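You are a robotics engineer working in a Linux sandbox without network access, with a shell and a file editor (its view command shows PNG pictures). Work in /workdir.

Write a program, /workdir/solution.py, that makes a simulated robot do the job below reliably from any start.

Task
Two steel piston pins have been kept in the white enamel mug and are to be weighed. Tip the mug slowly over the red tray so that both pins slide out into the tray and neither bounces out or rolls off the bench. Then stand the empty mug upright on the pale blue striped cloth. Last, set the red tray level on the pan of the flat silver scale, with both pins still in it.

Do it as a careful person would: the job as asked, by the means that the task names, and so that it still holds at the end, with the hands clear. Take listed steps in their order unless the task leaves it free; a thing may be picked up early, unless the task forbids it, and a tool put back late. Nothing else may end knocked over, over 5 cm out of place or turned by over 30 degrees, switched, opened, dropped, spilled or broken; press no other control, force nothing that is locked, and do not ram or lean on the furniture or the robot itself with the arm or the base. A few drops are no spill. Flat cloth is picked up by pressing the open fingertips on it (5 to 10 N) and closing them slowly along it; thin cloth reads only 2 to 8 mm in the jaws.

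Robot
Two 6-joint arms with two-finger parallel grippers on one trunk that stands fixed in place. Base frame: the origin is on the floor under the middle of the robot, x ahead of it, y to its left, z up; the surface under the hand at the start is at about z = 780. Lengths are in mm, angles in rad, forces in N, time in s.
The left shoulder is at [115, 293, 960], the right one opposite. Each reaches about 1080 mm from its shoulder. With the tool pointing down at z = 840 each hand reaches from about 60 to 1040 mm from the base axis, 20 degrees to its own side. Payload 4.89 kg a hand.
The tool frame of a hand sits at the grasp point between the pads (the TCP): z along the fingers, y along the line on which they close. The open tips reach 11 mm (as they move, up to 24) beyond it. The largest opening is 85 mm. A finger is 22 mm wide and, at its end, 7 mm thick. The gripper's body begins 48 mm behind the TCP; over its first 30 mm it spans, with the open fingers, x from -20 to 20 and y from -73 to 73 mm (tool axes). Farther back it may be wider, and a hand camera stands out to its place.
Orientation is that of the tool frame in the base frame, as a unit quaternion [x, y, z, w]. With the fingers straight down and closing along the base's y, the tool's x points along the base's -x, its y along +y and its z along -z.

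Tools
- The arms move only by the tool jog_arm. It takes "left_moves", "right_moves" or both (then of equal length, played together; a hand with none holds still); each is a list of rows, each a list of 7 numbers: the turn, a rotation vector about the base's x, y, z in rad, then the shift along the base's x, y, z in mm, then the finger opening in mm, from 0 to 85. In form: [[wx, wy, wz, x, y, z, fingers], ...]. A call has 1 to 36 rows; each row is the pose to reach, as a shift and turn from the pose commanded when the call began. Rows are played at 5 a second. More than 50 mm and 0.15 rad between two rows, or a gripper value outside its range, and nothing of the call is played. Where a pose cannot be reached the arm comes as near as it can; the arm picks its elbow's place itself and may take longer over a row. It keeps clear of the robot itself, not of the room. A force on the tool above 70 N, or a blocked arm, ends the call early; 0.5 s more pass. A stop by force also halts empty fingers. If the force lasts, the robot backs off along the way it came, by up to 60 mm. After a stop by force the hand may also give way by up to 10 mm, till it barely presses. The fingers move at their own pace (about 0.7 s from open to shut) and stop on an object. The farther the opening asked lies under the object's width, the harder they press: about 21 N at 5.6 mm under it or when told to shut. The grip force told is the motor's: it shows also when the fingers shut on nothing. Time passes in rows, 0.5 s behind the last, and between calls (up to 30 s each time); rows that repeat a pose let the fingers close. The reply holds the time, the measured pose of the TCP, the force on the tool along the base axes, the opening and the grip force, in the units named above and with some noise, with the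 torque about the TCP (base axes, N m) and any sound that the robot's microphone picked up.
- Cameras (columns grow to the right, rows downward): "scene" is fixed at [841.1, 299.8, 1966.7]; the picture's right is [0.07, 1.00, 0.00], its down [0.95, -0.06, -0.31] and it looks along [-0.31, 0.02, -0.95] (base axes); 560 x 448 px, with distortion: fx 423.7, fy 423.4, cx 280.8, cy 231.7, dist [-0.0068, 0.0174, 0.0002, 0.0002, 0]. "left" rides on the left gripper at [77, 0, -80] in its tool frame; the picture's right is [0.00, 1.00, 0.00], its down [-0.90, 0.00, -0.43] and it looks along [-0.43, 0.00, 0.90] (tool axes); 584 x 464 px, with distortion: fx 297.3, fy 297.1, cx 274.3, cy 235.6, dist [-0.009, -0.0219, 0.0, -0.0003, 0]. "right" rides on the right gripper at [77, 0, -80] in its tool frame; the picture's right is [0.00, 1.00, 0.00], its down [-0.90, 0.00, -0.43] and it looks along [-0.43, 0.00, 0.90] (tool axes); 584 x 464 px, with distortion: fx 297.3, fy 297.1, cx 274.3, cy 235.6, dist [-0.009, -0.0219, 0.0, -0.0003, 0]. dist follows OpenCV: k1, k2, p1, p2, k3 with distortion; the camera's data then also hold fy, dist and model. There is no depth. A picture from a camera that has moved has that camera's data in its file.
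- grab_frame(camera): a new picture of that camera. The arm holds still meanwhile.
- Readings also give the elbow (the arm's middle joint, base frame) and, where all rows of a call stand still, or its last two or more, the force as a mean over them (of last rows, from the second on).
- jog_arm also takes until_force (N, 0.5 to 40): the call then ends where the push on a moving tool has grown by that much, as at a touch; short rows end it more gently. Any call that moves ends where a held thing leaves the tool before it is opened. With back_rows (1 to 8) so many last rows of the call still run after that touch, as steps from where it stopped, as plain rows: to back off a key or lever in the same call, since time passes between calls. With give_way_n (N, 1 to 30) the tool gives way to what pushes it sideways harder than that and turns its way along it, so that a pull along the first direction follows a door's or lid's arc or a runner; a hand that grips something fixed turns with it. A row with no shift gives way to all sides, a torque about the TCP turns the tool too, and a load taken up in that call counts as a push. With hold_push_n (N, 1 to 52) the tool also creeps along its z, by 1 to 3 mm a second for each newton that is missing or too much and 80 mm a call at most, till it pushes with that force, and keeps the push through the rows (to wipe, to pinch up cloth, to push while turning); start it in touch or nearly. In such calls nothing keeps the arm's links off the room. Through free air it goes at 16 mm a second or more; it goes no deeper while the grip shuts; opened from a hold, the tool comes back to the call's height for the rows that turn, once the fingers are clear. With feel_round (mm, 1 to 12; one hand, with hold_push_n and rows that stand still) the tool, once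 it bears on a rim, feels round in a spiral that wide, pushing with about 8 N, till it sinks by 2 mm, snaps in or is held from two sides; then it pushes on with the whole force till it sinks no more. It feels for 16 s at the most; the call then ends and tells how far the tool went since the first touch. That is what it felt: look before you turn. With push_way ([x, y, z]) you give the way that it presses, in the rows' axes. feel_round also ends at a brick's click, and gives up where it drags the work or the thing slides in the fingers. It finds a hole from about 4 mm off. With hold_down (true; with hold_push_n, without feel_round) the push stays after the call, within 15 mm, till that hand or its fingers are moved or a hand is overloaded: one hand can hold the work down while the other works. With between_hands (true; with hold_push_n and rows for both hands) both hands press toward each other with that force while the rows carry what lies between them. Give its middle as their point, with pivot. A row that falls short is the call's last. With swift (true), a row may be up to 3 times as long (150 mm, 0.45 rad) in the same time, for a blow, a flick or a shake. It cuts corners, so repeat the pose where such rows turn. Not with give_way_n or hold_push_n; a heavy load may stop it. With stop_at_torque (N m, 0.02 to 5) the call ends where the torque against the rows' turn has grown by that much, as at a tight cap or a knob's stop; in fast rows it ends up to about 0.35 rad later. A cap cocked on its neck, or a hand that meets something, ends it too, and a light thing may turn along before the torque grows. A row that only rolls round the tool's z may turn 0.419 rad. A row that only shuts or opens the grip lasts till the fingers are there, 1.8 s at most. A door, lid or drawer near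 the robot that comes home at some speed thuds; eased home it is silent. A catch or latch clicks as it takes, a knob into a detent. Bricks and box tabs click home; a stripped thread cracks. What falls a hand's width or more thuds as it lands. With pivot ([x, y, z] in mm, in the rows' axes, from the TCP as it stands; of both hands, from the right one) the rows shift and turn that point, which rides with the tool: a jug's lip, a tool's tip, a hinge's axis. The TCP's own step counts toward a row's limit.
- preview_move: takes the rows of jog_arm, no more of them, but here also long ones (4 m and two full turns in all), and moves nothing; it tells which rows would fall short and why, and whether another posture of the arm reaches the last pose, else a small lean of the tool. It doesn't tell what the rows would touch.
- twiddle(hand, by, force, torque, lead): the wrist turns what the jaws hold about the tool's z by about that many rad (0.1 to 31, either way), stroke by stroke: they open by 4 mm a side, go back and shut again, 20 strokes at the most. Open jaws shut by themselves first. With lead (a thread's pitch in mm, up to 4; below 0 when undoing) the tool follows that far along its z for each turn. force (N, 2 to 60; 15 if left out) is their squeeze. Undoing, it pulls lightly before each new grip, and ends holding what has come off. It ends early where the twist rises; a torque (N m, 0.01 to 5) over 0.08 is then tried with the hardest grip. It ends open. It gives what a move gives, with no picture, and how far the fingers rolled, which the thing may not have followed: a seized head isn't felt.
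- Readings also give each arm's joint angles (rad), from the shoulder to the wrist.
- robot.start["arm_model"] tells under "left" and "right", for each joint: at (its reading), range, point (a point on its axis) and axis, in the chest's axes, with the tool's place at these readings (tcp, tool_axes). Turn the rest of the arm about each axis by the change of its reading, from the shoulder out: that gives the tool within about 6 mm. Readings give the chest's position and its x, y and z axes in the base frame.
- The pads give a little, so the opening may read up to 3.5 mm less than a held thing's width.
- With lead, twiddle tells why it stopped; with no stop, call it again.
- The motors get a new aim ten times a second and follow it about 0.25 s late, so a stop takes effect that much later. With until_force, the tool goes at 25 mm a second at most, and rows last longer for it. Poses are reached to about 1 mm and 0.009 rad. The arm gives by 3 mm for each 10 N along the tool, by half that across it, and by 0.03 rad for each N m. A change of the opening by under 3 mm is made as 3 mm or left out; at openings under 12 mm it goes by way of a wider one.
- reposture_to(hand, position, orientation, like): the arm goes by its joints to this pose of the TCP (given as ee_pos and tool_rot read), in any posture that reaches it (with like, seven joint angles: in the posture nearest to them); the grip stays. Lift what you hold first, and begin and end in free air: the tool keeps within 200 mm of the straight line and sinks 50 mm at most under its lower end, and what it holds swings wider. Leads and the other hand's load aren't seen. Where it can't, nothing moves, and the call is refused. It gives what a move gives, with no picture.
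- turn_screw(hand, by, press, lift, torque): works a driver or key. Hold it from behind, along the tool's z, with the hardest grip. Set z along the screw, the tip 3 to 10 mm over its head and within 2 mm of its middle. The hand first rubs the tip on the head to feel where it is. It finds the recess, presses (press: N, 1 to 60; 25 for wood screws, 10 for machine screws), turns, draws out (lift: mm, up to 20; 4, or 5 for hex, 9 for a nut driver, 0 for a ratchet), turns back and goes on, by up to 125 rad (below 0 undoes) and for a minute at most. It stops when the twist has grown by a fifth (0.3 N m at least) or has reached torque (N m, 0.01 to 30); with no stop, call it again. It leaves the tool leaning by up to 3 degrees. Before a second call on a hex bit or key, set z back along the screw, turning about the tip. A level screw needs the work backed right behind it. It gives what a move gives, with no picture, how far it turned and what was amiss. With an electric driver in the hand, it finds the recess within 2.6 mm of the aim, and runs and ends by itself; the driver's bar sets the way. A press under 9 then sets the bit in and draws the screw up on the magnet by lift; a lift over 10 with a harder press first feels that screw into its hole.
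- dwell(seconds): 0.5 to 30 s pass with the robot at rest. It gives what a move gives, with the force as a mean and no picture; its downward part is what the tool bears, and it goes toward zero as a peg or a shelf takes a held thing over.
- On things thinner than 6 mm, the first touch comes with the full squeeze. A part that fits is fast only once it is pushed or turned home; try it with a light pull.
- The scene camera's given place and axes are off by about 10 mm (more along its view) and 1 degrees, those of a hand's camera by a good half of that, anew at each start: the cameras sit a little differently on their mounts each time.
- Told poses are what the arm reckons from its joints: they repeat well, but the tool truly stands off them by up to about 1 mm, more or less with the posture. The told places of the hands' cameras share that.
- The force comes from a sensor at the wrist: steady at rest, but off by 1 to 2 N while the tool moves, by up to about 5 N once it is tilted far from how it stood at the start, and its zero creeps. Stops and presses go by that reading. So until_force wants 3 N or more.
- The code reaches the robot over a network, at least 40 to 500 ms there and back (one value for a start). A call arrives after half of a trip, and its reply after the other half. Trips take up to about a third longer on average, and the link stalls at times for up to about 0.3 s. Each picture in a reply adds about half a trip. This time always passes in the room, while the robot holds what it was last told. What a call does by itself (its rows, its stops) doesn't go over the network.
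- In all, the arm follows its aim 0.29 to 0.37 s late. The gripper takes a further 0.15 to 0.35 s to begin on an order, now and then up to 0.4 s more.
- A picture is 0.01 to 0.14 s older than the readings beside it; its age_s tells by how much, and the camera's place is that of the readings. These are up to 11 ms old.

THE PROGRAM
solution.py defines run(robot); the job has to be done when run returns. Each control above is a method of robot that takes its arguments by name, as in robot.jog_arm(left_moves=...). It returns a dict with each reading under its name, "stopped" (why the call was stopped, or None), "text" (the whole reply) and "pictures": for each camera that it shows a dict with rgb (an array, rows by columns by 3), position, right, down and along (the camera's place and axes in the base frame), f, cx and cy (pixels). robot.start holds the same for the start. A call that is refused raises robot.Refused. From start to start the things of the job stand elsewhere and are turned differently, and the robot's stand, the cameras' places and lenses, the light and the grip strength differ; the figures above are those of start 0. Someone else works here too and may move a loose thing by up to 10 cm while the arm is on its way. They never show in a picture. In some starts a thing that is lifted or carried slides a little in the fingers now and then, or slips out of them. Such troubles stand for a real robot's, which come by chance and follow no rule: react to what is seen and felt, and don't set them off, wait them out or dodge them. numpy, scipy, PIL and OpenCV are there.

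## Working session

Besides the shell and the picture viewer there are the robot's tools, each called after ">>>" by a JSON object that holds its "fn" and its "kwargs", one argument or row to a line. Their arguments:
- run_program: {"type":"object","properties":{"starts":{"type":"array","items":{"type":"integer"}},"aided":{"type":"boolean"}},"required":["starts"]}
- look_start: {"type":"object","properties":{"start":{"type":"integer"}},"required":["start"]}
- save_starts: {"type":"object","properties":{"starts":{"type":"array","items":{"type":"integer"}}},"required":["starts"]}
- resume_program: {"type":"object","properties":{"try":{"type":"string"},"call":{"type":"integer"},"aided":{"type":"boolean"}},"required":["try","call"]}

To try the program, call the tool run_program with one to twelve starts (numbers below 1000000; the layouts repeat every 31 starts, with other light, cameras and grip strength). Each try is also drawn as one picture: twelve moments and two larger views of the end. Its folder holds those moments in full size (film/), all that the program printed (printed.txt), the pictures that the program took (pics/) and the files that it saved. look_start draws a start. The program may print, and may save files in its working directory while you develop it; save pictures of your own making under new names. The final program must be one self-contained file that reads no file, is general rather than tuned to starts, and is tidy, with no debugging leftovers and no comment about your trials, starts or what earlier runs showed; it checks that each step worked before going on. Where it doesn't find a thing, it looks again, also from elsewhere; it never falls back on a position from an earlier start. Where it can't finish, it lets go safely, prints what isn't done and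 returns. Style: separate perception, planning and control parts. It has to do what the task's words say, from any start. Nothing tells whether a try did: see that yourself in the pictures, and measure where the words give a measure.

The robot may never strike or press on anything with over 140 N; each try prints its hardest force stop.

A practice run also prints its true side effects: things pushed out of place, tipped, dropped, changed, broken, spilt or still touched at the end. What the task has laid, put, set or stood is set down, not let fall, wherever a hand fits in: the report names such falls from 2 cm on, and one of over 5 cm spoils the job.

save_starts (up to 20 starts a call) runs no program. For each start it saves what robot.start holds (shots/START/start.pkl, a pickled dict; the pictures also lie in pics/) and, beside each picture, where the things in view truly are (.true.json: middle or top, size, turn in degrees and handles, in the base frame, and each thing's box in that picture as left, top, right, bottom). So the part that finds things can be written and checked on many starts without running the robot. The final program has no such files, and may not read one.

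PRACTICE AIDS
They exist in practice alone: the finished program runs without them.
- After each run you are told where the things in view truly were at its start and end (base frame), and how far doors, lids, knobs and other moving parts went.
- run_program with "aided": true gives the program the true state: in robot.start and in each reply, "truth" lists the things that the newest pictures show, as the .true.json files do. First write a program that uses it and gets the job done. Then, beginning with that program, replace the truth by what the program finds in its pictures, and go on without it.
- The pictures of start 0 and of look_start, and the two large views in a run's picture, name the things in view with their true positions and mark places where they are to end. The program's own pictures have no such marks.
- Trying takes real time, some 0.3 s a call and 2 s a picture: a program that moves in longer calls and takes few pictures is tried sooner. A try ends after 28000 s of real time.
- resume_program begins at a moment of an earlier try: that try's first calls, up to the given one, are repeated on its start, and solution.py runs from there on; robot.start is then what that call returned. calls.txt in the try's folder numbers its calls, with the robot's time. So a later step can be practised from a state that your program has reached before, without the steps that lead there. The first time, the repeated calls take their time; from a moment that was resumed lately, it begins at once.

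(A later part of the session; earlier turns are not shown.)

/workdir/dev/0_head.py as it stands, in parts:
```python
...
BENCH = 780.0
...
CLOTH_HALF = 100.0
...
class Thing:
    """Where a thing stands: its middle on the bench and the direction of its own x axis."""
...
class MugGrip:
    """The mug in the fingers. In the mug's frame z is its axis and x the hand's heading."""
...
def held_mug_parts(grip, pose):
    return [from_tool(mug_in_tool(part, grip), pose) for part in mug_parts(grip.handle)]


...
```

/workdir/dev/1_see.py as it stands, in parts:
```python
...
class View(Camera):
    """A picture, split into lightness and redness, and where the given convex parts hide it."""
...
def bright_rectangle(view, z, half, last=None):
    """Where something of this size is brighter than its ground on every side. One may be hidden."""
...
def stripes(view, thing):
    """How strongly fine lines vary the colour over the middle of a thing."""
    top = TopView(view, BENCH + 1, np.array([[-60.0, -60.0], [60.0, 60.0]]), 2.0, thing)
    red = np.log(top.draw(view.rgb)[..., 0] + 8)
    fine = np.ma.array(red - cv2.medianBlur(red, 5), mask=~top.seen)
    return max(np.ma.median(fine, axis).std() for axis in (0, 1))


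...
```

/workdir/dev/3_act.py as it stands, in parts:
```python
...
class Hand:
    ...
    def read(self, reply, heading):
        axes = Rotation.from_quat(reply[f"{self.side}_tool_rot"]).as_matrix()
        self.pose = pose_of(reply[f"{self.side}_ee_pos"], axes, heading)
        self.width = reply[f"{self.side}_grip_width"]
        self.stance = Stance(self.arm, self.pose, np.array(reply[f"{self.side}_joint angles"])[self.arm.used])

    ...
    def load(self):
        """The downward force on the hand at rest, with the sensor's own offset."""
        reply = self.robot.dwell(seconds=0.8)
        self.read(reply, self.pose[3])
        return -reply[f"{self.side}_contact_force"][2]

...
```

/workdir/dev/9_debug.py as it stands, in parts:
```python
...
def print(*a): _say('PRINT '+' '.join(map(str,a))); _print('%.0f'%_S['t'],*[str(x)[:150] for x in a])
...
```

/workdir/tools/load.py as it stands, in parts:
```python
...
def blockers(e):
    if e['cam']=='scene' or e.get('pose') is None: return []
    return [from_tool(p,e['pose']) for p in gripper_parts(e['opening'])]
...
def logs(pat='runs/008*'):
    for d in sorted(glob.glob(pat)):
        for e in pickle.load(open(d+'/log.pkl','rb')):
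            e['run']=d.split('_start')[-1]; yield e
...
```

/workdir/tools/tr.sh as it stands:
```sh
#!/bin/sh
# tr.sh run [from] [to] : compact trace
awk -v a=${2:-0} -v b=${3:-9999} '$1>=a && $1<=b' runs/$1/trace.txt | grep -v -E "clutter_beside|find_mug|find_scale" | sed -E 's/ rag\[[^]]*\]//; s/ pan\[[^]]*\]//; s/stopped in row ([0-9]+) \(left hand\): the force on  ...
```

```bash
cd /workdir && cat > tools/moved.py <<'EOF'
import sys,pickle,glob,numpy as np
for d in sorted(sum([glob.glob('runs/'+a) for a in sys.argv[1:]],[])):
    L=pickle.load(open(d+'/log.pkl','rb')); first={}; out={}
    for e in L:
        names=[t['name'] for t in e['truth']]
        for t in e['truth']:
            n=t['name']
            if 'piston' in n: continue
            p=np.array(t.get('centre',t.get('top')))
            if n in first and np.linalg.norm(p-first[n])>6 and n not in out and abs(p[2]-first[n][2])<0.6: out[n]=(e['tag'][-25:],(p-first[n]).round().tolist())
            first.setdefault(n,p)
    if out: print(d,out)
EOF
python3 tools/moved.py '011*' '013*'; cat > tools/t_cloth.py <<'EOF'
exec(open('tools/load.py').read())
ims=[]
for e in list(logs('runs/011*'))+list(logs('runs/013*')):
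    if e['tag'].endswith('stand_on_cloth/watch') or e['tag'].endswith('wide_views'):
        held=held_mug_parts(MugGrip(**e['grip']),e['pose']) if e['grip'] else []
        v=View(e['pic'],e['mount'],blockers(e)+held); xy=np.array(e['known']['cotton rag']['centre'][:2])
        c,con=bright_rectangle(v,BENCH+1,np.full(2,CLOTH_HALF),Thing(xy+[5,5]))
        print(e['run'],e['tag'][-10:],(c.xy-xy).round(),c.yaw,'%.2f %.4f'%(con,stripes(v,c)),end=' | ' if not held else '\n')
        if e['run'] in('6','7','14'): ims.append(e['pic']['rgb'][...,::-1])
cv2.imwrite('view/a.png',cv2.resize(np.vstack([np.hstack(ims[0::2]),np.hstack(ims[1::2])]),None,fx=.75,fy=.75,interpolation=cv2.INTER_AREA))
EOF
python3 tools/t_cloth.py
```

```text
15 wide_views [ 1. -3.] 0.0 0.65 0.0156 | 15 loth/watch [ 1. -3.] 0.0 0.67 0.0091
4 wide_views [1. 5.] 0.0 0.68 0.0189 | 4 loth/watch [ 1. -3.] 0.0 0.68 0.0145
5 wide_views [-7.  1.] 0.0 0.81 0.0208 | 5 loth/watch [ 1. -3.] 0.0 0.67 0.0044
6 wide_views [-11. -15.] 6.0 0.58 0.0137 | 6 loth/watch [189. -55.] 48.0 0.15 0.0014
6 wide_views [-3. -3.] 0.0 0.66 0.0196 | 6 wide_views [25.  1.] 0.0 0.68 0.0089 | 10 wide_views [9. 1.] 0.0 0.73 0.0267 | 10 loth/watch [ 1. -3.] 0.0 0.66 0.0171
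11 wide_views [ -7. -15.] 6.0 0.54 0.0012 | 11 wide_views [1. 1.] 0.0 0.81 0.0265 | 11 loth/watch [ 1. -3.] 0.0 0.67 0.0224
11 wide_views [ 1. -3.] 0.0 0.69 0.0133 | 12 wide_views [-3. -3.] 0.0 0.71 0.0196 | 12 loth/watch [ 1. -3.] 0.0 0.71 0.0235
12 wide_views [-3.  1.] 0.0 0.71 0.0113 | 12 wide_views [  1. -11.] 0.0 0.65 0.0066 | 13 wide_views [-3.  1.] 0.0 0.82 0.0193 | 13 loth/watch [ 1. -3.] 0.0 0.69 0.0198
14 wide_views [ 5. -3.] 0.0 0.82 0.0229 | 14 loth/watch [ 13. -23.] 72.0 0.21 0.0085
14 wide_views [ 5. -3.] 0.0 0.64 0.0071 | 14 wide_views [  5. -15.] 6.0 0.56 0.0015 | 7 wide_views [ -3. -15.] 0.0 0.68 0.0181 | 7 loth/watch [153. -27.] 72.0 0.17 0.0034
8 wide_views [-3. -3.] 0.0 0.80 0.0199 | 8 loth/watch [ 1. -3.] 0.0 0.68 0.0175
9 wide_views [-7.  1.] 0.0 0.80 0.0191 | 9 loth/watch [ 5. -3.] 0.0 0.66 0.0220Traceback (most recent call last):
  File "/workdir/tools/t_cloth.py", line 10, in <module>
    cv2.imwrite('view/a.png',cv2.resize(np.vstack([np.hstack(ims[0::2]),np.hstack(ims[1::2])]),None,fx=.75,fy=.75,interpolation=cv2.INTER_AREA))
                                                                        ~~~~~~~~~^^^^^^^^^^^
    return _nx.concatenate(arrs, 1, dtype=dtype, casting=casting)
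           ~~~~~~~~~~~~~~~^^^^^^^^^^^^^^^^^^^^^^^^^^^^^^^^^^^^^^^
ValueError: all the input array dimensions except for the concatenation axis must match exactly, but along dimension 0, the array at index 0 has size 464 and the array at index 1 has size 448
```

View /workdir/view/a.png

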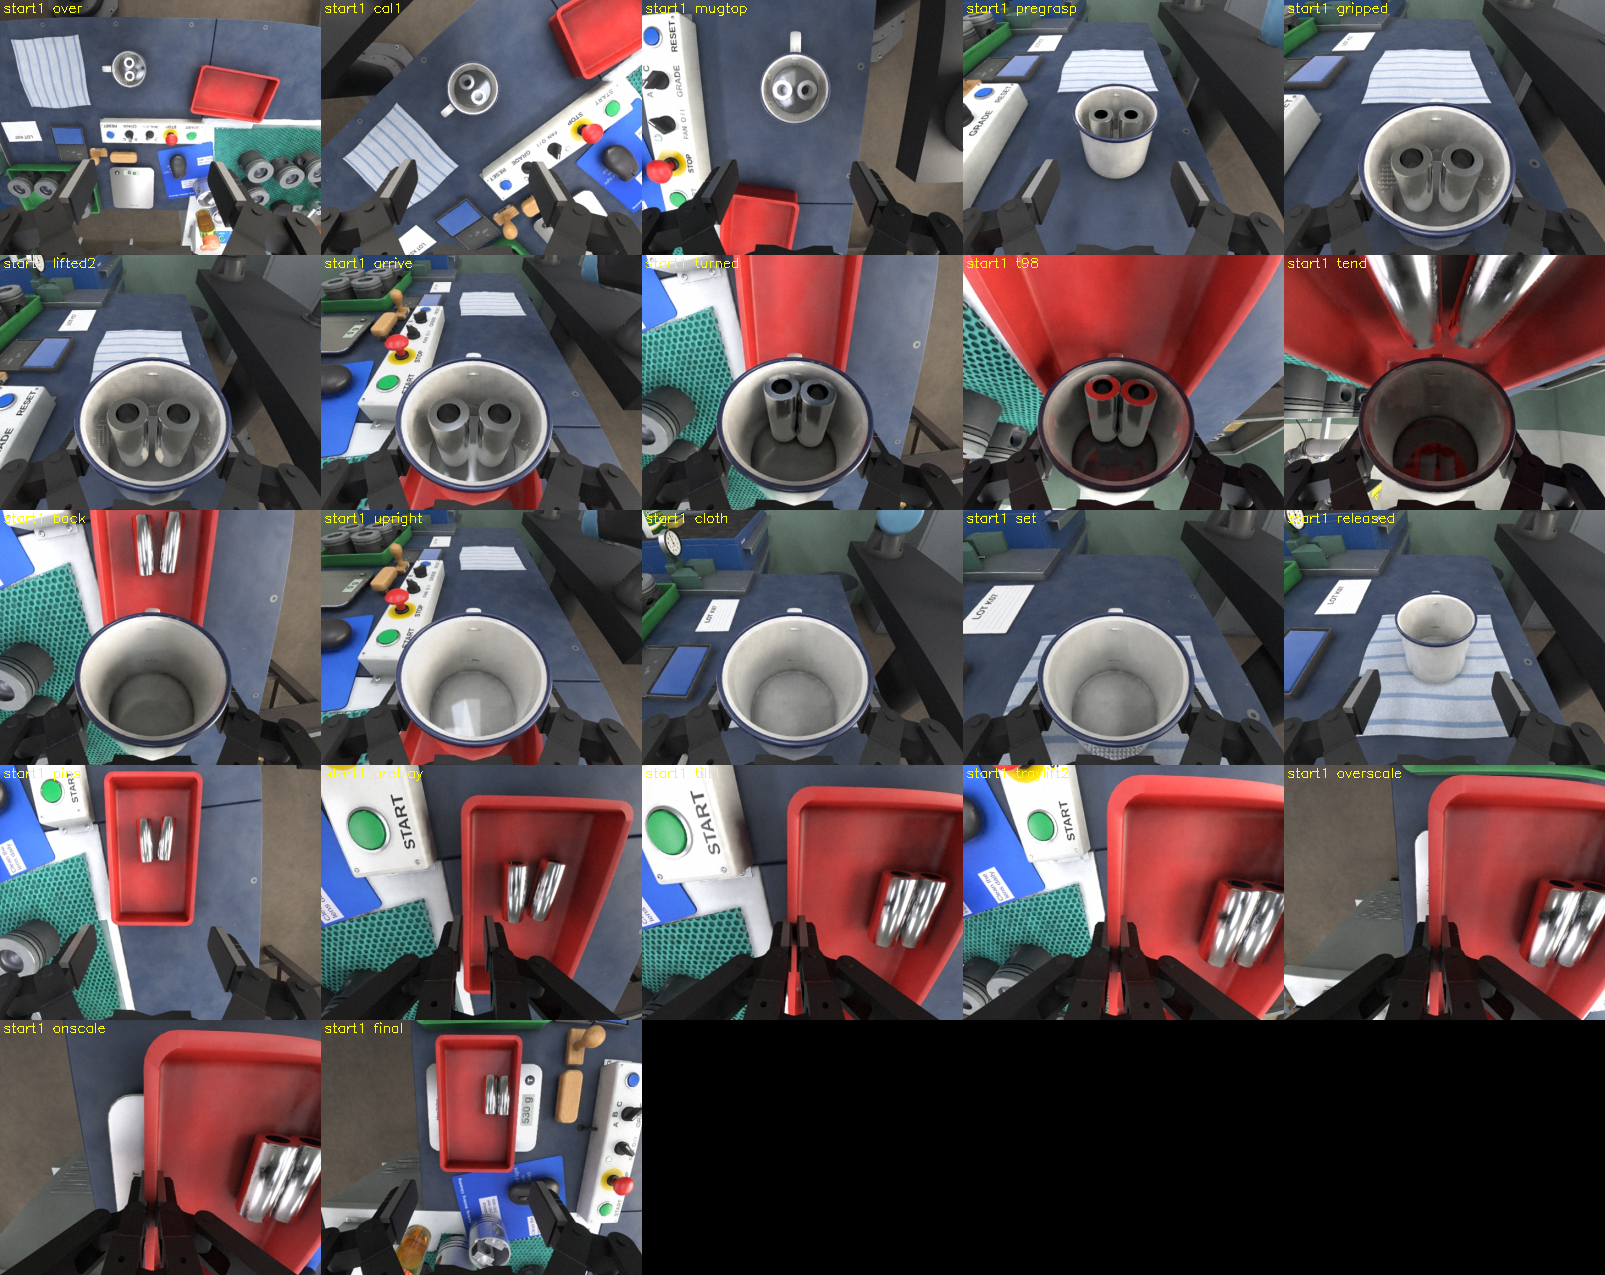

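```bash
cd /workdir && cat > tools/pics.py <<'EOF'
import pickle,sys,cv2,glob,numpy as np
# pics.py out cols scale run:idx[,idx] ...
out,cols,sc=sys.argv[1],int(sys.argv[2]),float(sys.argv[3]); ims=[]
for a in sys.argv[4:]:
    d,idx=a.split(':'); L=pickle.load(open('runs/'+d+'/log.pkl','rb'))
    for k in idx.split(','):
      for n in ([int(k)] if k.lstrip('-').isdigit() else [j for j,e in enumerate(L) if e['tag'].endswith(k)]):
        e=L[n]; i=cv2.resize(e['pic']['rgb'][...,::-1].copy(),None,fx=sc,fy=sc,interpolation=cv2.INTER_AREA if sc<1 else cv2.INTER_CUBIC)
        cv2.putText(i,'%s %d %s'%(d.split('_')[-1],n,e['tag'][-18:]),(3,12),0,0.42,(0,255,255),1); ims.append(i)
h=max(i.shape[0] for i in ims);w=max(i.shape[1] for i in ims)
M=np.zeros(((len(ims)+cols-1)//cols*h,cols*w,3),np.uint8)
for k,i in enumerate(ims): M[k//cols*h:k//cols*h+i.shape[0],k%cols*w:k%cols*w+i.shape[1]]=i
cv2.imwrite(out,M)
EOF
python3 tools/pics.py view/a.png 3 0.8 013_start11:0 013_start14:0,stand_on_cloth/watch 013_start7:stand_on_cloth/watch 011_start5:stand_on_cloth/watch 013_start8:-1; for s in 11 12 14 9; do tools/tr.sh 013_start$s 0 999 | grep -E "wide_views|locate_scale|locate_cloth" | sed -E 's/ (mug|pin|tray)\[[^]]*\]//g'| cut -c1-200; grep -h find_scale runs/013_start$s/trace.txt | head -3; done
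```

```text
 4.7 #3 pic0 survey/wide_views [430,400,1200,180,0,0] w85.3 | tray_guess=(420,712,y75) | find_cloth=None (1.9s) | sight_scale=None | mug_guesses=[(382,387,y0) (569,13,y0)]
 29.8 #11 pic4 locate_cloth/wide_views [430,400,1200,180,0,0] w85.3 | find_cloth=(416,148,y0) (2.5s)
 36.3 #13 pic5 survey/locate_cloth [415,207,1066,270,12,0] w85.3 | find_cloth=(412,148,y0)
 131.0 #60 pic21 locate_scale/wide_views [430,400,1201,180,0,0] w85.3 | sight_scale=(851,376,y0)
 140.2 #62 pic22 set_on_scale/locate_scale [851,317,1003,90,11,0] w85.3 | sight_scale=(850,376,y0)
   4.7    find_scale -> None (3.7s)
 131.0    find_scale -> (851,376,y0) (5.1s)
 140.2    find_scale -> (850,376,y0) (1.4s)
 4.8 #3 pic0 survey/wide_views [430,400,1200,180,0,0] w85.3 | tray_guess=(360,488,y30) | find_cloth=(360,48,y0) (2.1s) | mug_guesses=[(341,292,y0)]
 120.1 #57 pic19 locate_scale/wide_views [430,400,1199,180,0,0] w85.3
 120.1 #58 pic20 locate_scale/wide_views [430,400,1199,180,0,0] w85.3 | sight_scale=(791,268,y1)
 132.8 #60 pic21 set_on_scale/locate_scale [793,209,1005,91,11,0] w85.3 | sight_scale=(799,277,y-0)
   4.8    find_scale -> None (4.1s)
 120.1    find_scale -> None (4.7s)
 120.1    find_scale -> (791,268,y1) (4.0s)
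 5.7 #3 pic0 survey/wide_views [429,400,1200,180,0,0] w85.2 | tray_guess=(416,760,y130) | find_cloth=(420,48,y0) (2.4s) | mug_guesses=[(389,289,y0)]
 150.1 #57 pic19 locate_scale/wide_views [430,400,1200,180,0,0] w85.2
 150.1 #58 pic20 locate_scale/wide_views [430,400,1200,180,0,0] w85.2 | sight_scale=(855,263,y1)
 165.0 #60 pic21 set_on_scale/locate_scale [856,204,1004,91,12,0] w85.2 | sight_scale=(851,275,y0)
   5.7    find_scale -> None (4.4s)
 150.1    find_scale -> None (4.9s)
 150.1    find_scale -> (855,263,y1) (4.3s)
 5.3 #3 pic0 survey/wide_views [430,399,1200,180,0,0] w85.2 | tray_guess=(444,632,y45) | find_cloth=(404,100,y0) (2.5s) | sight_scale=(843,320,y-1) | mug_guesses=[(386,340,y0)]
 138.5 #56 pic19 set_on_scale/locate_scale [843,380,1003,269,11,0] w85.2 | sight_scale=(849,326,y-1)
   5.3    find_scale -> (843,320,y-1) (4.4s)
 138.5    find_scale -> (849,326,y-1) (1.4s)
```

View /workdir/view/a.png

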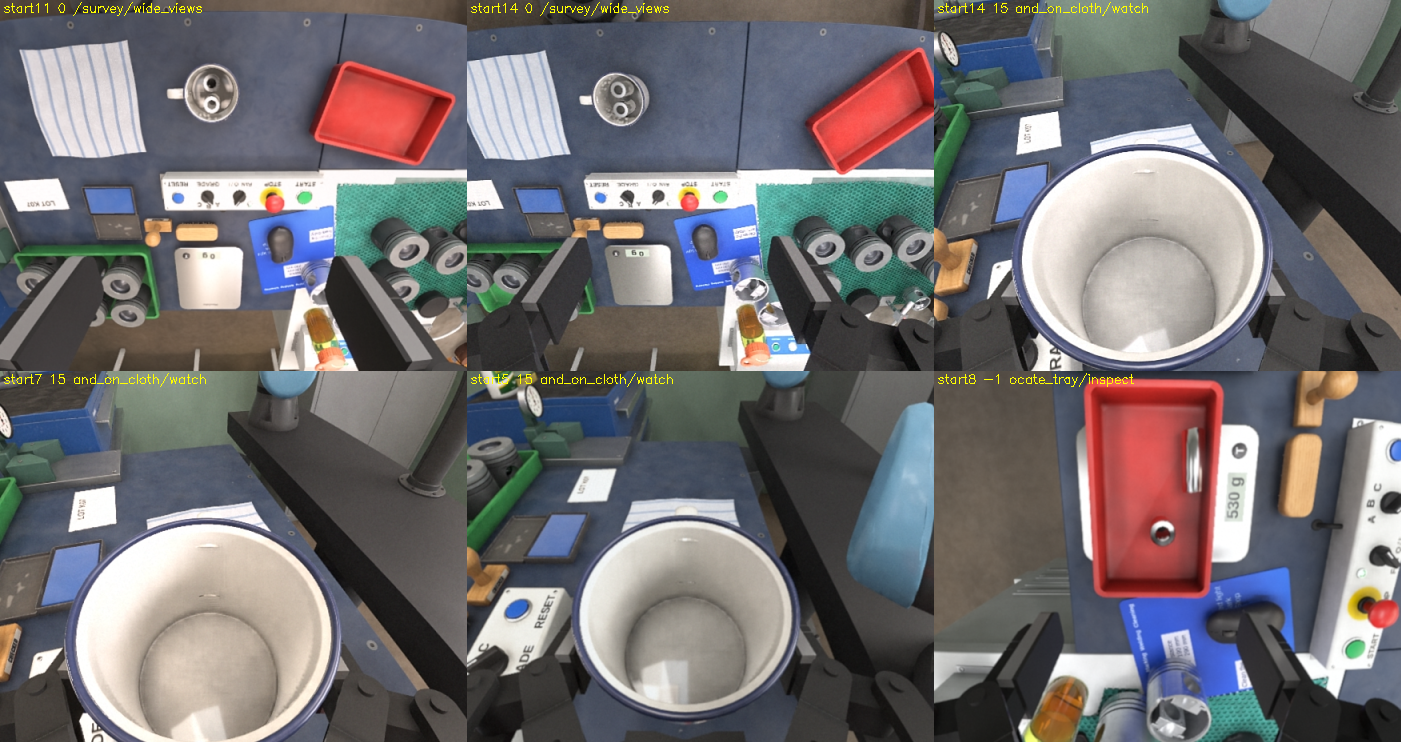

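```bash
cd /workdir && ls && cat build.sh && wc -l dev/* && cat dev/0_head.py dev/1_see.py
```

```text
build.sh
dev
dev_old
pics
runs
shots
solution.py
start0
tools
view
#!/bin/sh
cd /workdir
if [ "$1" = dev ]; then cat dev/0_head.py dev/1_see.py dev/2_plan.py dev/3_act.py dev/9_debug.py > solution.py
else cat dev/0_head.py dev/1_see.py dev/2_plan.py dev/3_act.py > solution.py; fi
python3 -c "import solution" && wc -l solution.py
  178 dev/0_head.py
  401 dev/1_see.py
  303 dev/2_plan.py
  477 dev/3_act.py
   63 dev/9_debug.py
  111 dev/collect.py
   60 dev/kin.py
   22 dev/probe.py
 1615 total
"""Tip two piston pins from a mug into a tray, stand the mug on a cloth, set the tray on a scale.

The left hand does the work. Lengths are in mm and angles in degrees unless stated.
A tool pose is [x, y, z, heading, pitch, roll]: heading is the compass direction of the
camera side of the hand, and a positive pitch points the fingers toward that direction.
"""
from dataclasses import dataclass, replace
from itertools import chain, product
from typing import Callable

import cv2
import numpy as np
from scipy.spatial.transform import Rotation

# ======================================================================================
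# The things and their sizes
# ======================================================================================

BENCH = 780.0
CLUTTER_TOP = BENCH + 90.0

MUG_HEIGHT = 80.0
MUG_RADIUS = 40.0
MUG_RIM = 43.0
RIM_EDGE = 41.7
RIM_LEVEL = 77.4
HANDLE_HALF_WIDTH = 7.0
HANDLE_OUTLINE = np.array([[45, 70], [53, 73], [62, 71], [70, 64], [74, 52], [72, 41],
                           [65, 31], [54, 23], [42, 18]], float)

TRAY_HEIGHT = 45.0
TRAY_FLOOR = 4.0
TRAY_RIM = np.array([110.0, 65.0])
TRAY_FLANGE = np.array([113.2, 68.2])
TRAY_FOOT = np.array([103.0, 58.0])
TRAY_INSIDE = np.array([106.0, 61.0])
TRAY_WALL = 63.0

PIN_RADIUS = 13.0
PIN_LENGTH = 66.0
PIN_WEIGHT = 2.0
TRAY_WEIGHT = 1.3

CLOTH_HALF = 100.0
SCALE_HALF = np.array([110.0, 84.5])
SCALE_TOP = BENCH + 18.0
PAN_OFFSET = 18.0
TARE_BUTTON = np.array([-86.0, -55.0])

CAMERA_PLACE = np.array([77.0, 0.0, -80.0])
CAMERA_LEAN = 25.5

X, Y, Z = np.eye(3)


@dataclass
class Thing:
    """Where a thing stands: its middle on the bench and the direction of its own x axis."""
    xy: np.ndarray
    yaw: float = 0.0

    def to_base(self, local):
        points = np.array(local, float)
        points[..., :2] = points[..., :2] @ turn(Z, self.yaw)[:2, :2].T + self.xy
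        return points

    def to_local(self, points):
        return (np.asarray(points, float)[..., :2] - self.xy) @ turn(Z, self.yaw)[:2, :2]

    def distance(self, other):
        return float(np.linalg.norm(self.xy - other.xy))


@dataclass
class MugGrip:
    """The mug in the fingers. In the mug's frame z is its axis and x the hand's heading."""
    tcp: np.ndarray
    pitch: float
    handle: float


def turn(axis, degrees):
    x, y, z = axis
    cross = np.array([[0.0, -z, y], [z, 0.0, -x], [-y, x, 0.0]])
    angle = np.radians(degrees)
    return np.eye(3) + np.sin(angle) * cross + (1 - np.cos(angle)) * cross @ cross


def wrap(degrees, period=360.0):
    return (degrees + period / 2) % period - period / 2


def direction(degrees):
    angle = np.radians(degrees)
    return np.stack([np.cos(angle), np.sin(angle)], -1)


def bearing(vector):
    return float(np.degrees(np.arctan2(vector[1], vector[0])))


def tool_axes(pose):
    return turn(Z, pose[3]) @ turn(Y, -pose[4]) @ turn(X, pose[5]) @ np.diag([1.0, -1.0, -1.0])


def pose_of(position, axes, heading):
    """The pose with these tool axes, its heading within half a turn of the given one."""
    yaw, pitch, roll = Rotation.from_matrix(axes @ np.diag([1.0, -1.0, -1.0])).as_euler("ZYX", degrees=True)
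    return np.r_[position, heading + wrap(yaw - heading), -pitch, roll]


def from_tool(points, pose):
    return points @ tool_axes(pose).T + pose[:3]


def shifted(pose, shift):
    return pose + np.r_[shift, 0, 0, 0]


def grid(*choices):
    return np.array(list(product(*choices)), float)


def circle(radius, z, count=24):
    return np.c_[radius * direction(np.arange(count) * 360.0 / count), np.full(count, z)]


def rounded_box(half, corner, z):
    """Points round a rectangle with rounded corners."""
    ends = np.array([[1, 1], [-1, 1], [-1, -1], [1, -1], [1, 1]]) * half
    square = np.vstack([np.linspace(a, b, 20, endpoint=False) for a, b in zip(ends, ends[1:])])
    core = np.clip(square, corner - half, half - corner)
    outward = (square - core) / np.linalg.norm(square - core, axis=1)[:, None]
    return np.c_[core + corner * outward, np.full(len(core), z)]


def box_distance(points, half, corner=0.0):
    """Signed distance of plane points from a rectangle with rounded corners."""
    out = np.abs(points) - (half - corner)
    return np.linalg.norm(np.maximum(out, 0), axis=-1) + np.minimum(out.max(-1), 0) - corner


def gripper_parts(opening):
    """Convex parts of the gripper, as corner points in the tool frame."""
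    gap = opening / 2
    tip = 11 + 13 * np.sqrt(max(1 - opening / 85, 0))
    parts = [grid((-20, 20), (-42, 42), (-78, -48))]
    for side in (-1, 1):
        parts.append(grid((-12, 12), (side * gap, side * (gap + 8)), (tip - 38, tip)))
        parts.append(np.vstack([
            grid((-20, 20), (side * gap, side * (gap + 24)), (tip - 34,)),
            grid((-20, 20), (side * 10, side * max(gap + 31, 62)), (-78, -48))]))
    return parts


def mug_parts(handle):
    """Body and handle of the mug, as points in the mug's frame."""
    body = [circle(MUG_RADIUS, z) for z in (0, 19, 38, 57)] + [circle(MUG_RIM, z) for z in (76, 80)]
    strap = [[r, side * HANDLE_HALF_WIDTH, z] for r, z in HANDLE_OUTLINE for side in (-1, 1)]
    return [np.vstack(body), np.array(strap) @ turn(Z, handle).T]


def mug_in_tool(points, grip):
    return (points - grip.tcp) @ tool_axes([0, 0, 0, 0, grip.pitch, 0])



def held_mug_parts(grip, pose):
    return [from_tool(mug_in_tool(part, grip), pose) for part in mug_parts(grip.handle)]


def standing_mug_parts(mug):
    return [mug.to_base(part) + BENCH * Z for part in mug_parts(0)]


def tray_parts(tray, surface, margin):
    return [tray.to_base(np.vstack([rounded_box(TRAY_FLANGE + margin, 14, surface + TRAY_HEIGHT),
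                                    rounded_box(TRAY_FOOT + margin, 8, surface)]))]


# ======================================================================================
# Perception
# ======================================================================================

WORKSPACE = np.array([[140.0, -260.0], [1060.0, 1100.0]])
MOUNT_SPREAD = np.array([5.0, 5.0, 12.0, 0.6, 0.6, 0.6])

MUG_SHAPE = circle(RIM_EDGE, RIM_LEVEL, 60)[None]
TRAY_SHAPE = np.array([rounded_box(TRAY_FLANGE, 14, TRAY_HEIGHT - 0.4),
                       rounded_box(TRAY_FLANGE, 14, TRAY_HEIGHT - 4.4),
                       rounded_box(TRAY_FOOT - 1, 8, 1)])
SCALE_SHAPE = rounded_box(SCALE_HALF, 21, SCALE_TOP - BENCH - 3)[None]


class Camera:
    """Place and lens of a camera. The mount error is a shift and a turn in its own axes."""

    def __init__(self, picture, mount):
        told = Rotation.from_matrix(np.array([picture[k] for k in ("right", "down", "along")]).T)
        self.position = picture["position"] + told.apply(mount[:3])
        self.axes = (told * Rotation.from_rotvec(np.radians(mount[3:]))).as_matrix()
        self.focal = np.array([picture["f"], picture.get("fy", picture["f"])])
        self.centre = np.array([picture["cx"], picture["cy"]])
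        self.dist = picture.get("dist", np.zeros(5))

    def project(self, points):
        local = (points - self.position) @ self.axes
        x, y = np.moveaxis(local[..., :2] / np.maximum(local[..., 2:], 1.0), -1, 0)
        k1, k2, p1, p2, k3 = self.dist
        r2 = np.minimum(x * x + y * y, 1.9)
        radial = 1 + r2 * (k1 + r2 * (k2 + r2 * k3))
        bent = [x * radial + 2 * p1 * x * y + p2 * (r2 + 2 * x * x),
                y * radial + 2 * p2 * x * y + p1 * (r2 + 2 * y * y)]
        return np.stack(bent, -1) * self.focal + self.centre


class View(Camera):
    """A picture, split into lightness and redness, and where the given convex parts hide it."""

    def __init__(self, picture, mount=None, blockers=()):
        super().__init__(picture, np.zeros(6) if mount is None else mount)
        self.picture = picture
        self.depth_doubt = 30.0 if mount is None else 0.0
        self.rgb = cv2.GaussianBlur(np.asarray(picture["rgb"], np.float32), (0, 0), 0.7)
        red, green, blue = np.moveaxis(self.rgb, -1, 0)
        self.light = (red + green) / 2 + 8
        self.red = np.maximum(red - np.maximum(green, blue), 0)
        self.red_share = self.red / (red + 15)
        warmth = np.log((np.minimum(red, 1.25 * green) + 8) / (blue + 8))
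        self.pale = np.log(green + 8) + 3 * np.clip(warmth, -0.6, 0.3) - 4 * np.maximum(self.red_share - 0.25, 0)
        free = np.full(red.shape, 255, np.uint8)
        for part in blockers:
            ahead = part[(part - self.position) @ self.axes[:, 2] > 5]
            cv2.fillConvexPoly(free, cv2.convexHull(self.project(ahead).astype(np.int32)), 0)
        self.free = cv2.erode(free, np.ones((7, 7)), borderValue=0).astype(np.float32) / 255

    def at(self, channel, points):
        return sample(channel, self.project(points))

    def sees(self, points):
        return self.at(self.free, points) > 0.9


class TopView:
    """A view redrawn as from straight above, true to scale at one height, in a thing's frame."""

    def __init__(self, view, z, bounds=WORKSPACE, step=2.0, frame=Thing(np.zeros(2))):
        self.view, self.step, self.origin = view, step, bounds[0]
        xs, ys = np.meshgrid(*(np.arange(a, b + step / 2, step) for a, b in bounds.T))
        self.grid = np.stack([xs, ys], -1)
        self.pixels = view.project(frame.to_base(np.dstack([xs, ys, np.full_like(xs, z)])))
        self.seen = self.draw(view.free) > 0.9

    def draw(self, channel):
        return sample(channel, self.pixels)

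    def disc(self, outer, inner=-1.0):
        count = int(outer / self.step)
        radius = np.hypot(*np.mgrid[-count:count + 1, -count:count + 1]) * self.step
        return ((radius <= outer) & (radius > inner)).astype(np.uint8)

    def mean(self, image, stencil):
        """The mean of the image under the stencil, for every place of it. Unseen parts count as 0."""
        return cv2.filter2D((image.T * self.seen.T).T, -1, (stencil / stencil.sum()).astype(np.float32),
                            borderType=cv2.BORDER_CONSTANT)

    def search(self, reach, yaws, score):
        """The best place and direction. score gets the points round a place, in the thing's frame."""
        count = int(reach / self.step)
        around = np.dstack(np.mgrid[-count:count + 1, -count:count + 1][::-1]) * self.step
        scores = np.array([score(Thing(np.zeros(2), yaw).to_local(around)) for yaw in yaws])
        turned, row, column = np.unravel_index(scores.argmax(), scores.shape)
        return Thing(self.grid[row, column], float(yaws[turned])), float(scores.max())


def sample(channel, pixels):
    maps = np.atleast_2d(pixels).astype(np.float32)
    values = cv2.remap(channel, maps.reshape(len(maps), -1, 2), None, cv2.INTER_LINEAR)
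    return values.reshape(pixels.shape[:-1] + channel.shape[2:])


def robust_fit(misfit, start, expected, spread, outlier):
    """Values that make the pixel misfits small, held loosely to what is expected."""
    values = start
    for _ in range(6):
        error = misfit(values)
        slopes = np.stack([misfit(values + step) - error for step in np.diag(spread / 1000)], 1) * 1000
        weighted = slopes.T / (1 + (error / outlier) ** 2) / 4
        gradient = weighted @ error + (values - expected) / spread
        values = values - spread * np.linalg.solve(weighted @ slopes + np.eye(len(values)), gradient)
    return values


@dataclass
class Sighting:
    """A model's outline laid on the edges in a picture."""
    picture: dict
    outline: Callable
    values: np.ndarray
    spread: np.ndarray
    chosen: tuple = ()
    edges: np.ndarray = None
    normals: np.ndarray = None
    visible: float = 0.0
    match: float = 0.0

    def misfit(self, camera, values):
        return np.sum((camera.project(self.outline(values)[self.chosen]) - self.edges) * self.normals, 1)

    def thing(self):
        return Thing(self.values[:2].copy(), self.values[2])

    def firmness(self, camera):
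        """How many edge points hold the outline in the direction in which it is held least."""
        normals = self.normals[np.abs(self.misfit(camera, self.values)) < 2]
        return np.linalg.eigvalsh(normals.T @ normals)[0]


def fit_outline(view, channel, outline, guess, spread, reaches):
    """Move a model until its outline lies where the channel falls off outward.

    outline(values) gives closed curves, one above the other; the outermost in the picture counts.
    """
    guess = np.array(guess, float)
    fit = Sighting(view.picture, outline, guess, spread)
    for reach in reaches:
        curves = view.project(outline(fit.values))
        normals = (np.roll(curves[0], -1, 0) - np.roll(curves[0], 1, 0))[:, ::-1] * [1, -1]
        normals /= np.linalg.norm(normals, axis=1)[:, None] + 1e-9
        normals *= np.sign(np.sum(normals * (curves[0] - curves[0].mean(0))))
        index = np.arange(len(normals))
        layer = np.sum(curves * normals, -1).argmax(0)
        steps = np.arange(-reach - 1, reach + 1.1, 0.25)
        lines = curves[layer, index][:, None] + steps[:, None] * normals[:, None]
        profile = sample(channel, lines)
        fall = profile[:, :-8] - profile[:, 8:]
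        visible = sample(view.free, lines).min(1) > 0.9
        good = visible & (fall.max(1) > 5)
        if good.sum() < 12:
            return Sighting(view.picture, outline, guess, spread)
        fit.chosen, fit.normals = (layer[good], index[good]), normals[good]
        fit.edges = lines[index, fall.argmax(1) + 4][good]
        fit.values = robust_fit(lambda values: fit.misfit(view, values), fit.values, guess, spread, reach / 3)
    fit.visible = visible.mean()
    fit.match = np.sum(np.abs(fit.misfit(view, fit.values)) < 0.75 * reaches[-1]) / visible.sum()
    return fit


def fit_standing(view, channel, shape, guess, reaches, surface=BENCH, yaw_spread=30.0, height_spread=0.0):
    """Fit place, direction and height of a thing that stands level."""
    def outline(values):
        return Thing(values[:2], values[2]).to_base(shape) + values[3] * Z

    return fit_outline(view, channel, outline, np.r_[guess.xy, guess.yaw, surface],
                       np.array([50, 50, yaw_spread, height_spread]) + 1e-3, reaches)


def calibrate(sightings):
    """The mount error with which all sightings show the mug at one place, and the worst misfit."""
    def misfits(values):
        return [one.misfit(Camera(one.picture, values[:6]), np.r_[values[6:], 0, BENCH]) for one in sightings]

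    start = np.r_[np.zeros(6), sightings[-1].values[:2]]
    values = robust_fit(lambda v: np.concatenate(misfits(v)), start, start, np.r_[MOUNT_SPREAD, 50, 50], 2.0)
    return values[:6], max(np.median(np.abs(misfit)) for misfit in misfits(values))


def rim_contrast(view, place):
    """How much darker the mug's rim is than its lining, for each way that place() puts the mug."""
    lining, rim = (place(circle(RIM_EDGE + out, RIM_LEVEL, 36)) for out in (-1.5, 1.5))
    contrast = np.log((view.at(view.light, lining) + 1) / (view.at(view.light, rim) + 1))
    return (np.clip(contrast, -0.1, 0.35) * view.sees(rim)).mean(1)


def sight_mug(view, xy, span=24.0):
    """The rim of the mug standing near this place, or None."""
    across = np.arange(-span, span + 0.1, 1.5)
    depths = np.arange(-view.depth_doubt, view.depth_doubt + 0.1, 6.0)
    places = grid(across, across, depths) + np.r_[xy, BENCH]
    best = places[rim_contrast(view, lambda rim: rim + places[:, None]).argmax()]
    fit = fit_standing(view, view.light, MUG_SHAPE, Thing(best[:2]), (3, 2), best[2], 0.0, view.depth_doubt)
    return fit if fit.match > 0.75 and fit.visible > 0.6 else None


def sight_held_mug(view, pose, last):
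    """How the mug sits in the fingers, from its rim; None if the rim is not there."""
    def place(points, values):
        x, y, z, pitch = np.moveaxis(values[..., None, :], -1, 0)
        along, up = points[:, 0] - x, points[:, 2] - z
        cos, sin = np.cos(np.radians(pitch)), np.sin(np.radians(pitch))
        tool = np.broadcast_arrays(along * cos + up * sin, y - points[:, 1], along * sin - up * cos)
        return from_tool(np.stack(tool, -1), pose)

    def fit_from(start):
        return fit_outline(view, view.light, lambda values: place(MUG_SHAPE[0], values)[None],
                           start, np.array([10, 3, 10, 10]), (10, 8, 6, 4, 3))

    fit = fit_from(np.r_[last.tcp, last.pitch])
    if fit.match < 0.9:
        grips = grid(np.arange(-36, 6, 2.0), [0], np.arange(38, 82, 2.0), np.arange(34, 110, 3.0))
        order = np.argsort(-rim_contrast(view, lambda rim: place(rim, grips)))
        fit = max((fit_from(grips[k]) for k in order[:12:3]), key=lambda one: one.match)
    if fit.match < 0.8 or fit.visible < 0.5:
        return None
    return MugGrip(fit.values[:3] * [1, 0, 1], fit.values[3], last.handle)


def handle_direction(view, xy):
    """The direction in which a bright strap stands out from the mug, and how clearly."""
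    across = np.array([-14, -11, -5, -2.5, 0, 2.5, 5, 11, 14])
    strap = np.array([[[r, y, BENCH + z] for y in across] for r, z in HANDLE_OUTLINE[1:4]])
    yaws = np.arange(-180, 180, 1.5)
    points = np.einsum("aij,rwj->arwi", Rotation.from_euler("z", yaws, True).as_matrix(), strap) + np.r_[xy, 0]
    light = np.log(view.at(view.light, points) + 1).mean(1)
    beside = np.maximum(light[:, :2].mean(1), light[:, -2:].mean(1))
    contrast = (light[:, 2:-2].mean(1) - beside) * view.sees(points).all((1, 2))
    return yaws[contrast.argmax()], contrast.max()


def find_mug(view, last, cloth=None):
    """The upright mug seen from above, or None. On the pale cloth its handle need not show."""
    fit = sight_mug(view, last.xy, 24.0 if view.depth_doubt else 120.0)
    if fit is None:
        return None
    mug = Thing(fit.values[:2], last.yaw)
    yaw, contrast = handle_direction(view, mug.xy)
    if contrast > 0.3:
        return replace(mug, yaw=yaw)
    return mug if cloth is not None and mug.distance(cloth) < CLOTH_HALF + 70 else None


def mug_guesses(view):
    """Places where a pale disc of the mug's size stands on plain ground, the likeliest first."""
    top = TopView(view, BENCH + RIM_LEVEL, step=3.0)
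    pale, seen = top.draw(view.pale), top.seen.astype(np.float32)

    def mean(outer, inner):
        ring = top.disc(outer, inner).astype(np.float32)
        return cv2.filter2D(pale * seen, -1, ring) / (cv2.filter2D(seen, -1, ring) + 1)

    response = (mean(38, 22) - mean(58, 46)) * cv2.erode(top.seen.astype(np.uint8), top.disc(36))
    peaks = (response == cv2.dilate(response, top.disc(40))) & (response > 0.2)
    scored = [max((mug_likeness(view, xy + shift) for shift in towards_rim(view, xy)), key=lambda e: e[0])
              for xy in top.grid[peaks]]
    return [Thing(xy) for score, xy in sorted(scored, key=lambda entry: -entry[0])[:3] if score > 0.1]


def towards_rim(view, xy):
    """Shifts from the middle of the mug's outline toward its rim, which leans away in a picture."""
    lean = (xy - view.position[:2]) * MUG_HEIGHT / (view.position[2] - BENCH)
    return [lean * share for share in (0.0, 0.25, 0.5)]


def mug_likeness(view, xy):
    """How well a pale round body with a handle stands out from the ground at this place."""
    def ring(radius, z):
        return circle(radius, BENCH + z, 36) + np.r_[xy, 0]

    body = np.vstack([ring(MUG_RADIUS + 9, MUG_HEIGHT), ring(MUG_RADIUS + 9, 0)])
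    around = cv2.convexHull(view.project(body).astype(np.float32))[:, 0]
    around = around[sample(view.free, around) > 0.9]
    if len(around) < 20:
        return 0.0, xy
    low, high = np.percentile(sample(view.pale, around), (25, 85))
    inside = np.vstack([ring(22, RIM_LEVEL), ring(32, RIM_LEVEL)])
    step = np.percentile(view.at(view.pale, inside), 15) - high
    if step < 0:
        return 0.0, xy
    return min(step / (high - low + 0.3), 1.5) * handle_direction(view, xy)[1], xy


def tray_guess(view, last=None, surface=BENCH):
    """Where the tray covers the most red and the least else, or None. Part of it may be hidden."""
    top = TopView(view, surface + TRAY_HEIGHT - 5, around(last, 260), 4.0)
    evidence = np.where(top.draw(view.red_share) > 0.3, 1.0, -1.0).astype(np.float32)
    moved = 0 if last is None else np.linalg.norm(top.grid - last.xy, axis=-1) * 1e-4
    tray, cover = top.search(135, np.arange(0, 180, 5),
                             lambda points: top.mean(evidence, box_distance(points, TRAY_FLANGE) < 0) - moved)
    if last is not None:
        tray.yaw = last.yaw + wrap(tray.yaw - last.yaw, 180)
    return tray if cover > 0.2 else None


def sight_tray(view, guess, surface=BENCH):
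    """The tray by its outline near the guess, or None unless a side and an end of it show."""
    redness = 200 * np.clip(view.red_share, 0.15, 0.35)
    rough = fit_standing(view, redness, TRAY_SHAPE, guess, (14, 7, 4), surface)
    fit = fit_standing(view, view.red, TRAY_SHAPE, rough.thing(), (3, 2.5), surface)
    return fit.thing() if fit.match > 0.7 and fit.firmness(view) > 6 else None


def find_tray(view, last=None, surface=BENCH):
    guess = tray_guess(view, last, surface)
    return guess and sight_tray(view, guess, surface)


def around(thing, reach):
    return WORKSPACE if thing is None else thing.xy + np.array([[-reach], [reach]])


def bright_rectangle(view, z, half, last=None):
    """Where something of this size is brighter than its ground on every side. One may be hidden."""
    top = TopView(view, z, around(last, 260), 4.0)
    light = np.log(top.draw(view.light) + 1)
    light_and_share = np.dstack([light, np.ones_like(light)])

    def weakest_side(points):
        steps = []
        for axis, sign in product((0, 1), (1, -1)):
            beside = np.abs(points[..., 1 - axis]) < half[1 - axis] - 20
            out = sign * points[..., axis] - half[axis]
            inner, outer = (top.mean(light_and_share, beside & (np.abs(out - middle) < 7)) for middle in (-9, 9))
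            step = inner[..., 0] / (inner[..., 1] + 1e-4) - outer[..., 0] / (outer[..., 1] + 1e-4)
            steps.append(np.where(np.minimum(inner[..., 1], outer[..., 1]) > 0.25, step, np.inf))
        hidden = np.isinf(steps).sum(0)
        return np.minimum(np.min(steps, 0), 3) * np.select([hidden == 0, hidden == 1], [1.0, 0.8])

    yaws = np.arange(0, 90 if half[0] == half[1] else 180, 6)
    return top.search(np.linalg.norm(half) + 5, yaws, weakest_side)


def stripes(view, thing):
    """How strongly fine lines vary the colour over the middle of a thing."""
    top = TopView(view, BENCH + 1, np.array([[-60.0, -60.0], [60.0, 60.0]]), 2.0, thing)
    red = np.log(top.draw(view.rgb)[..., 0] + 8)
    fine = np.ma.array(red - cv2.medianBlur(red, 5), mask=~top.seen)
    return max(np.ma.median(fine, axis).std() for axis in (0, 1))


def find_cloth(view, last=None):
    cloth, contrast = bright_rectangle(view, BENCH + 1, np.full(2, CLOTH_HALF), last)
    return cloth if contrast > 0.45 and stripes(view, cloth) > 0.007 else None


def sight_scale(view, guess):
    """The scale by its outline near the guess, or None unless a corner of it shows."""
    fit = fit_standing(view, view.light, SCALE_SHAPE, guess, (8, 4, 2.5))
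    return fit.thing() if fit.match > 0.62 and fit.firmness(view) > 2.5 else None


def find_scale(view, last=None):
    """The scale, its x axis pointing from the end with the tare button toward the pan; or None."""
    guess, contrast = bright_rectangle(view, SCALE_TOP, SCALE_HALF, last)
    scale = sight_scale(view, guess) if contrast > 0.5 else None
    if scale is None:
        return None

    def button_darkness(turned):
        button, lid = (np.median(view.at(view.light, turned.to_base(
            np.vstack([circle(radius, SCALE_TOP, 8) for radius in radii]) + np.r_[TARE_BUTTON, 0])))
            for radii in ((4, 7), (15, 17)))
        return np.log((lid + 1) / (button + 1))

    scale = max((scale, replace(scale, yaw=scale.yaw + 180)), key=button_darkness)
    return scale if button_darkness(scale) > 0.05 else None


def find_pins(view, tray, surface=BENCH):
    """The pins lying in the tray, in the tray's frame."""
    top = TopView(view, surface + TRAY_FLOOR + PIN_RADIUS + 5, np.array([-TRAY_INSIDE, TRAY_INSIDE]), 1.5, tray)
    share = top.draw(view.red_share)
    steel = np.clip(1.6 - 2 * share / np.percentile(share[top.seen], 60), 0, 1).astype(np.float32)
    half = np.array([PIN_LENGTH / 2, PIN_RADIUS])
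    pins = []
    for _ in range(2):
        pin, cover = top.search(40, np.arange(0, 180, 6), lambda points: (
            top.mean(steel, box_distance(points, half - [2, 5]) < 0)
            - 0.3 * top.mean(steel, np.abs(box_distance(points, half) - 1) < 2.5)))
        if cover > 0.5:
            pins.append(pin)
            steel[box_distance(pin.to_local(top.grid), half) < 0] = 0
    return pins


def clutter_beside(view, tray, side):
    """How uneven the bench looks just outside one long wall of the tray."""
    strip = tray.to_base(grid(np.arange(-70, 71, 7), side * np.arange(86, 130, 4), [BENCH]))
    light = np.log(view.at(view.light, strip) + 1)[view.sees(strip)]
    return float(np.ptp(np.percentile(light, (5, 95)))) if len(light) > 30 else 0.0
```

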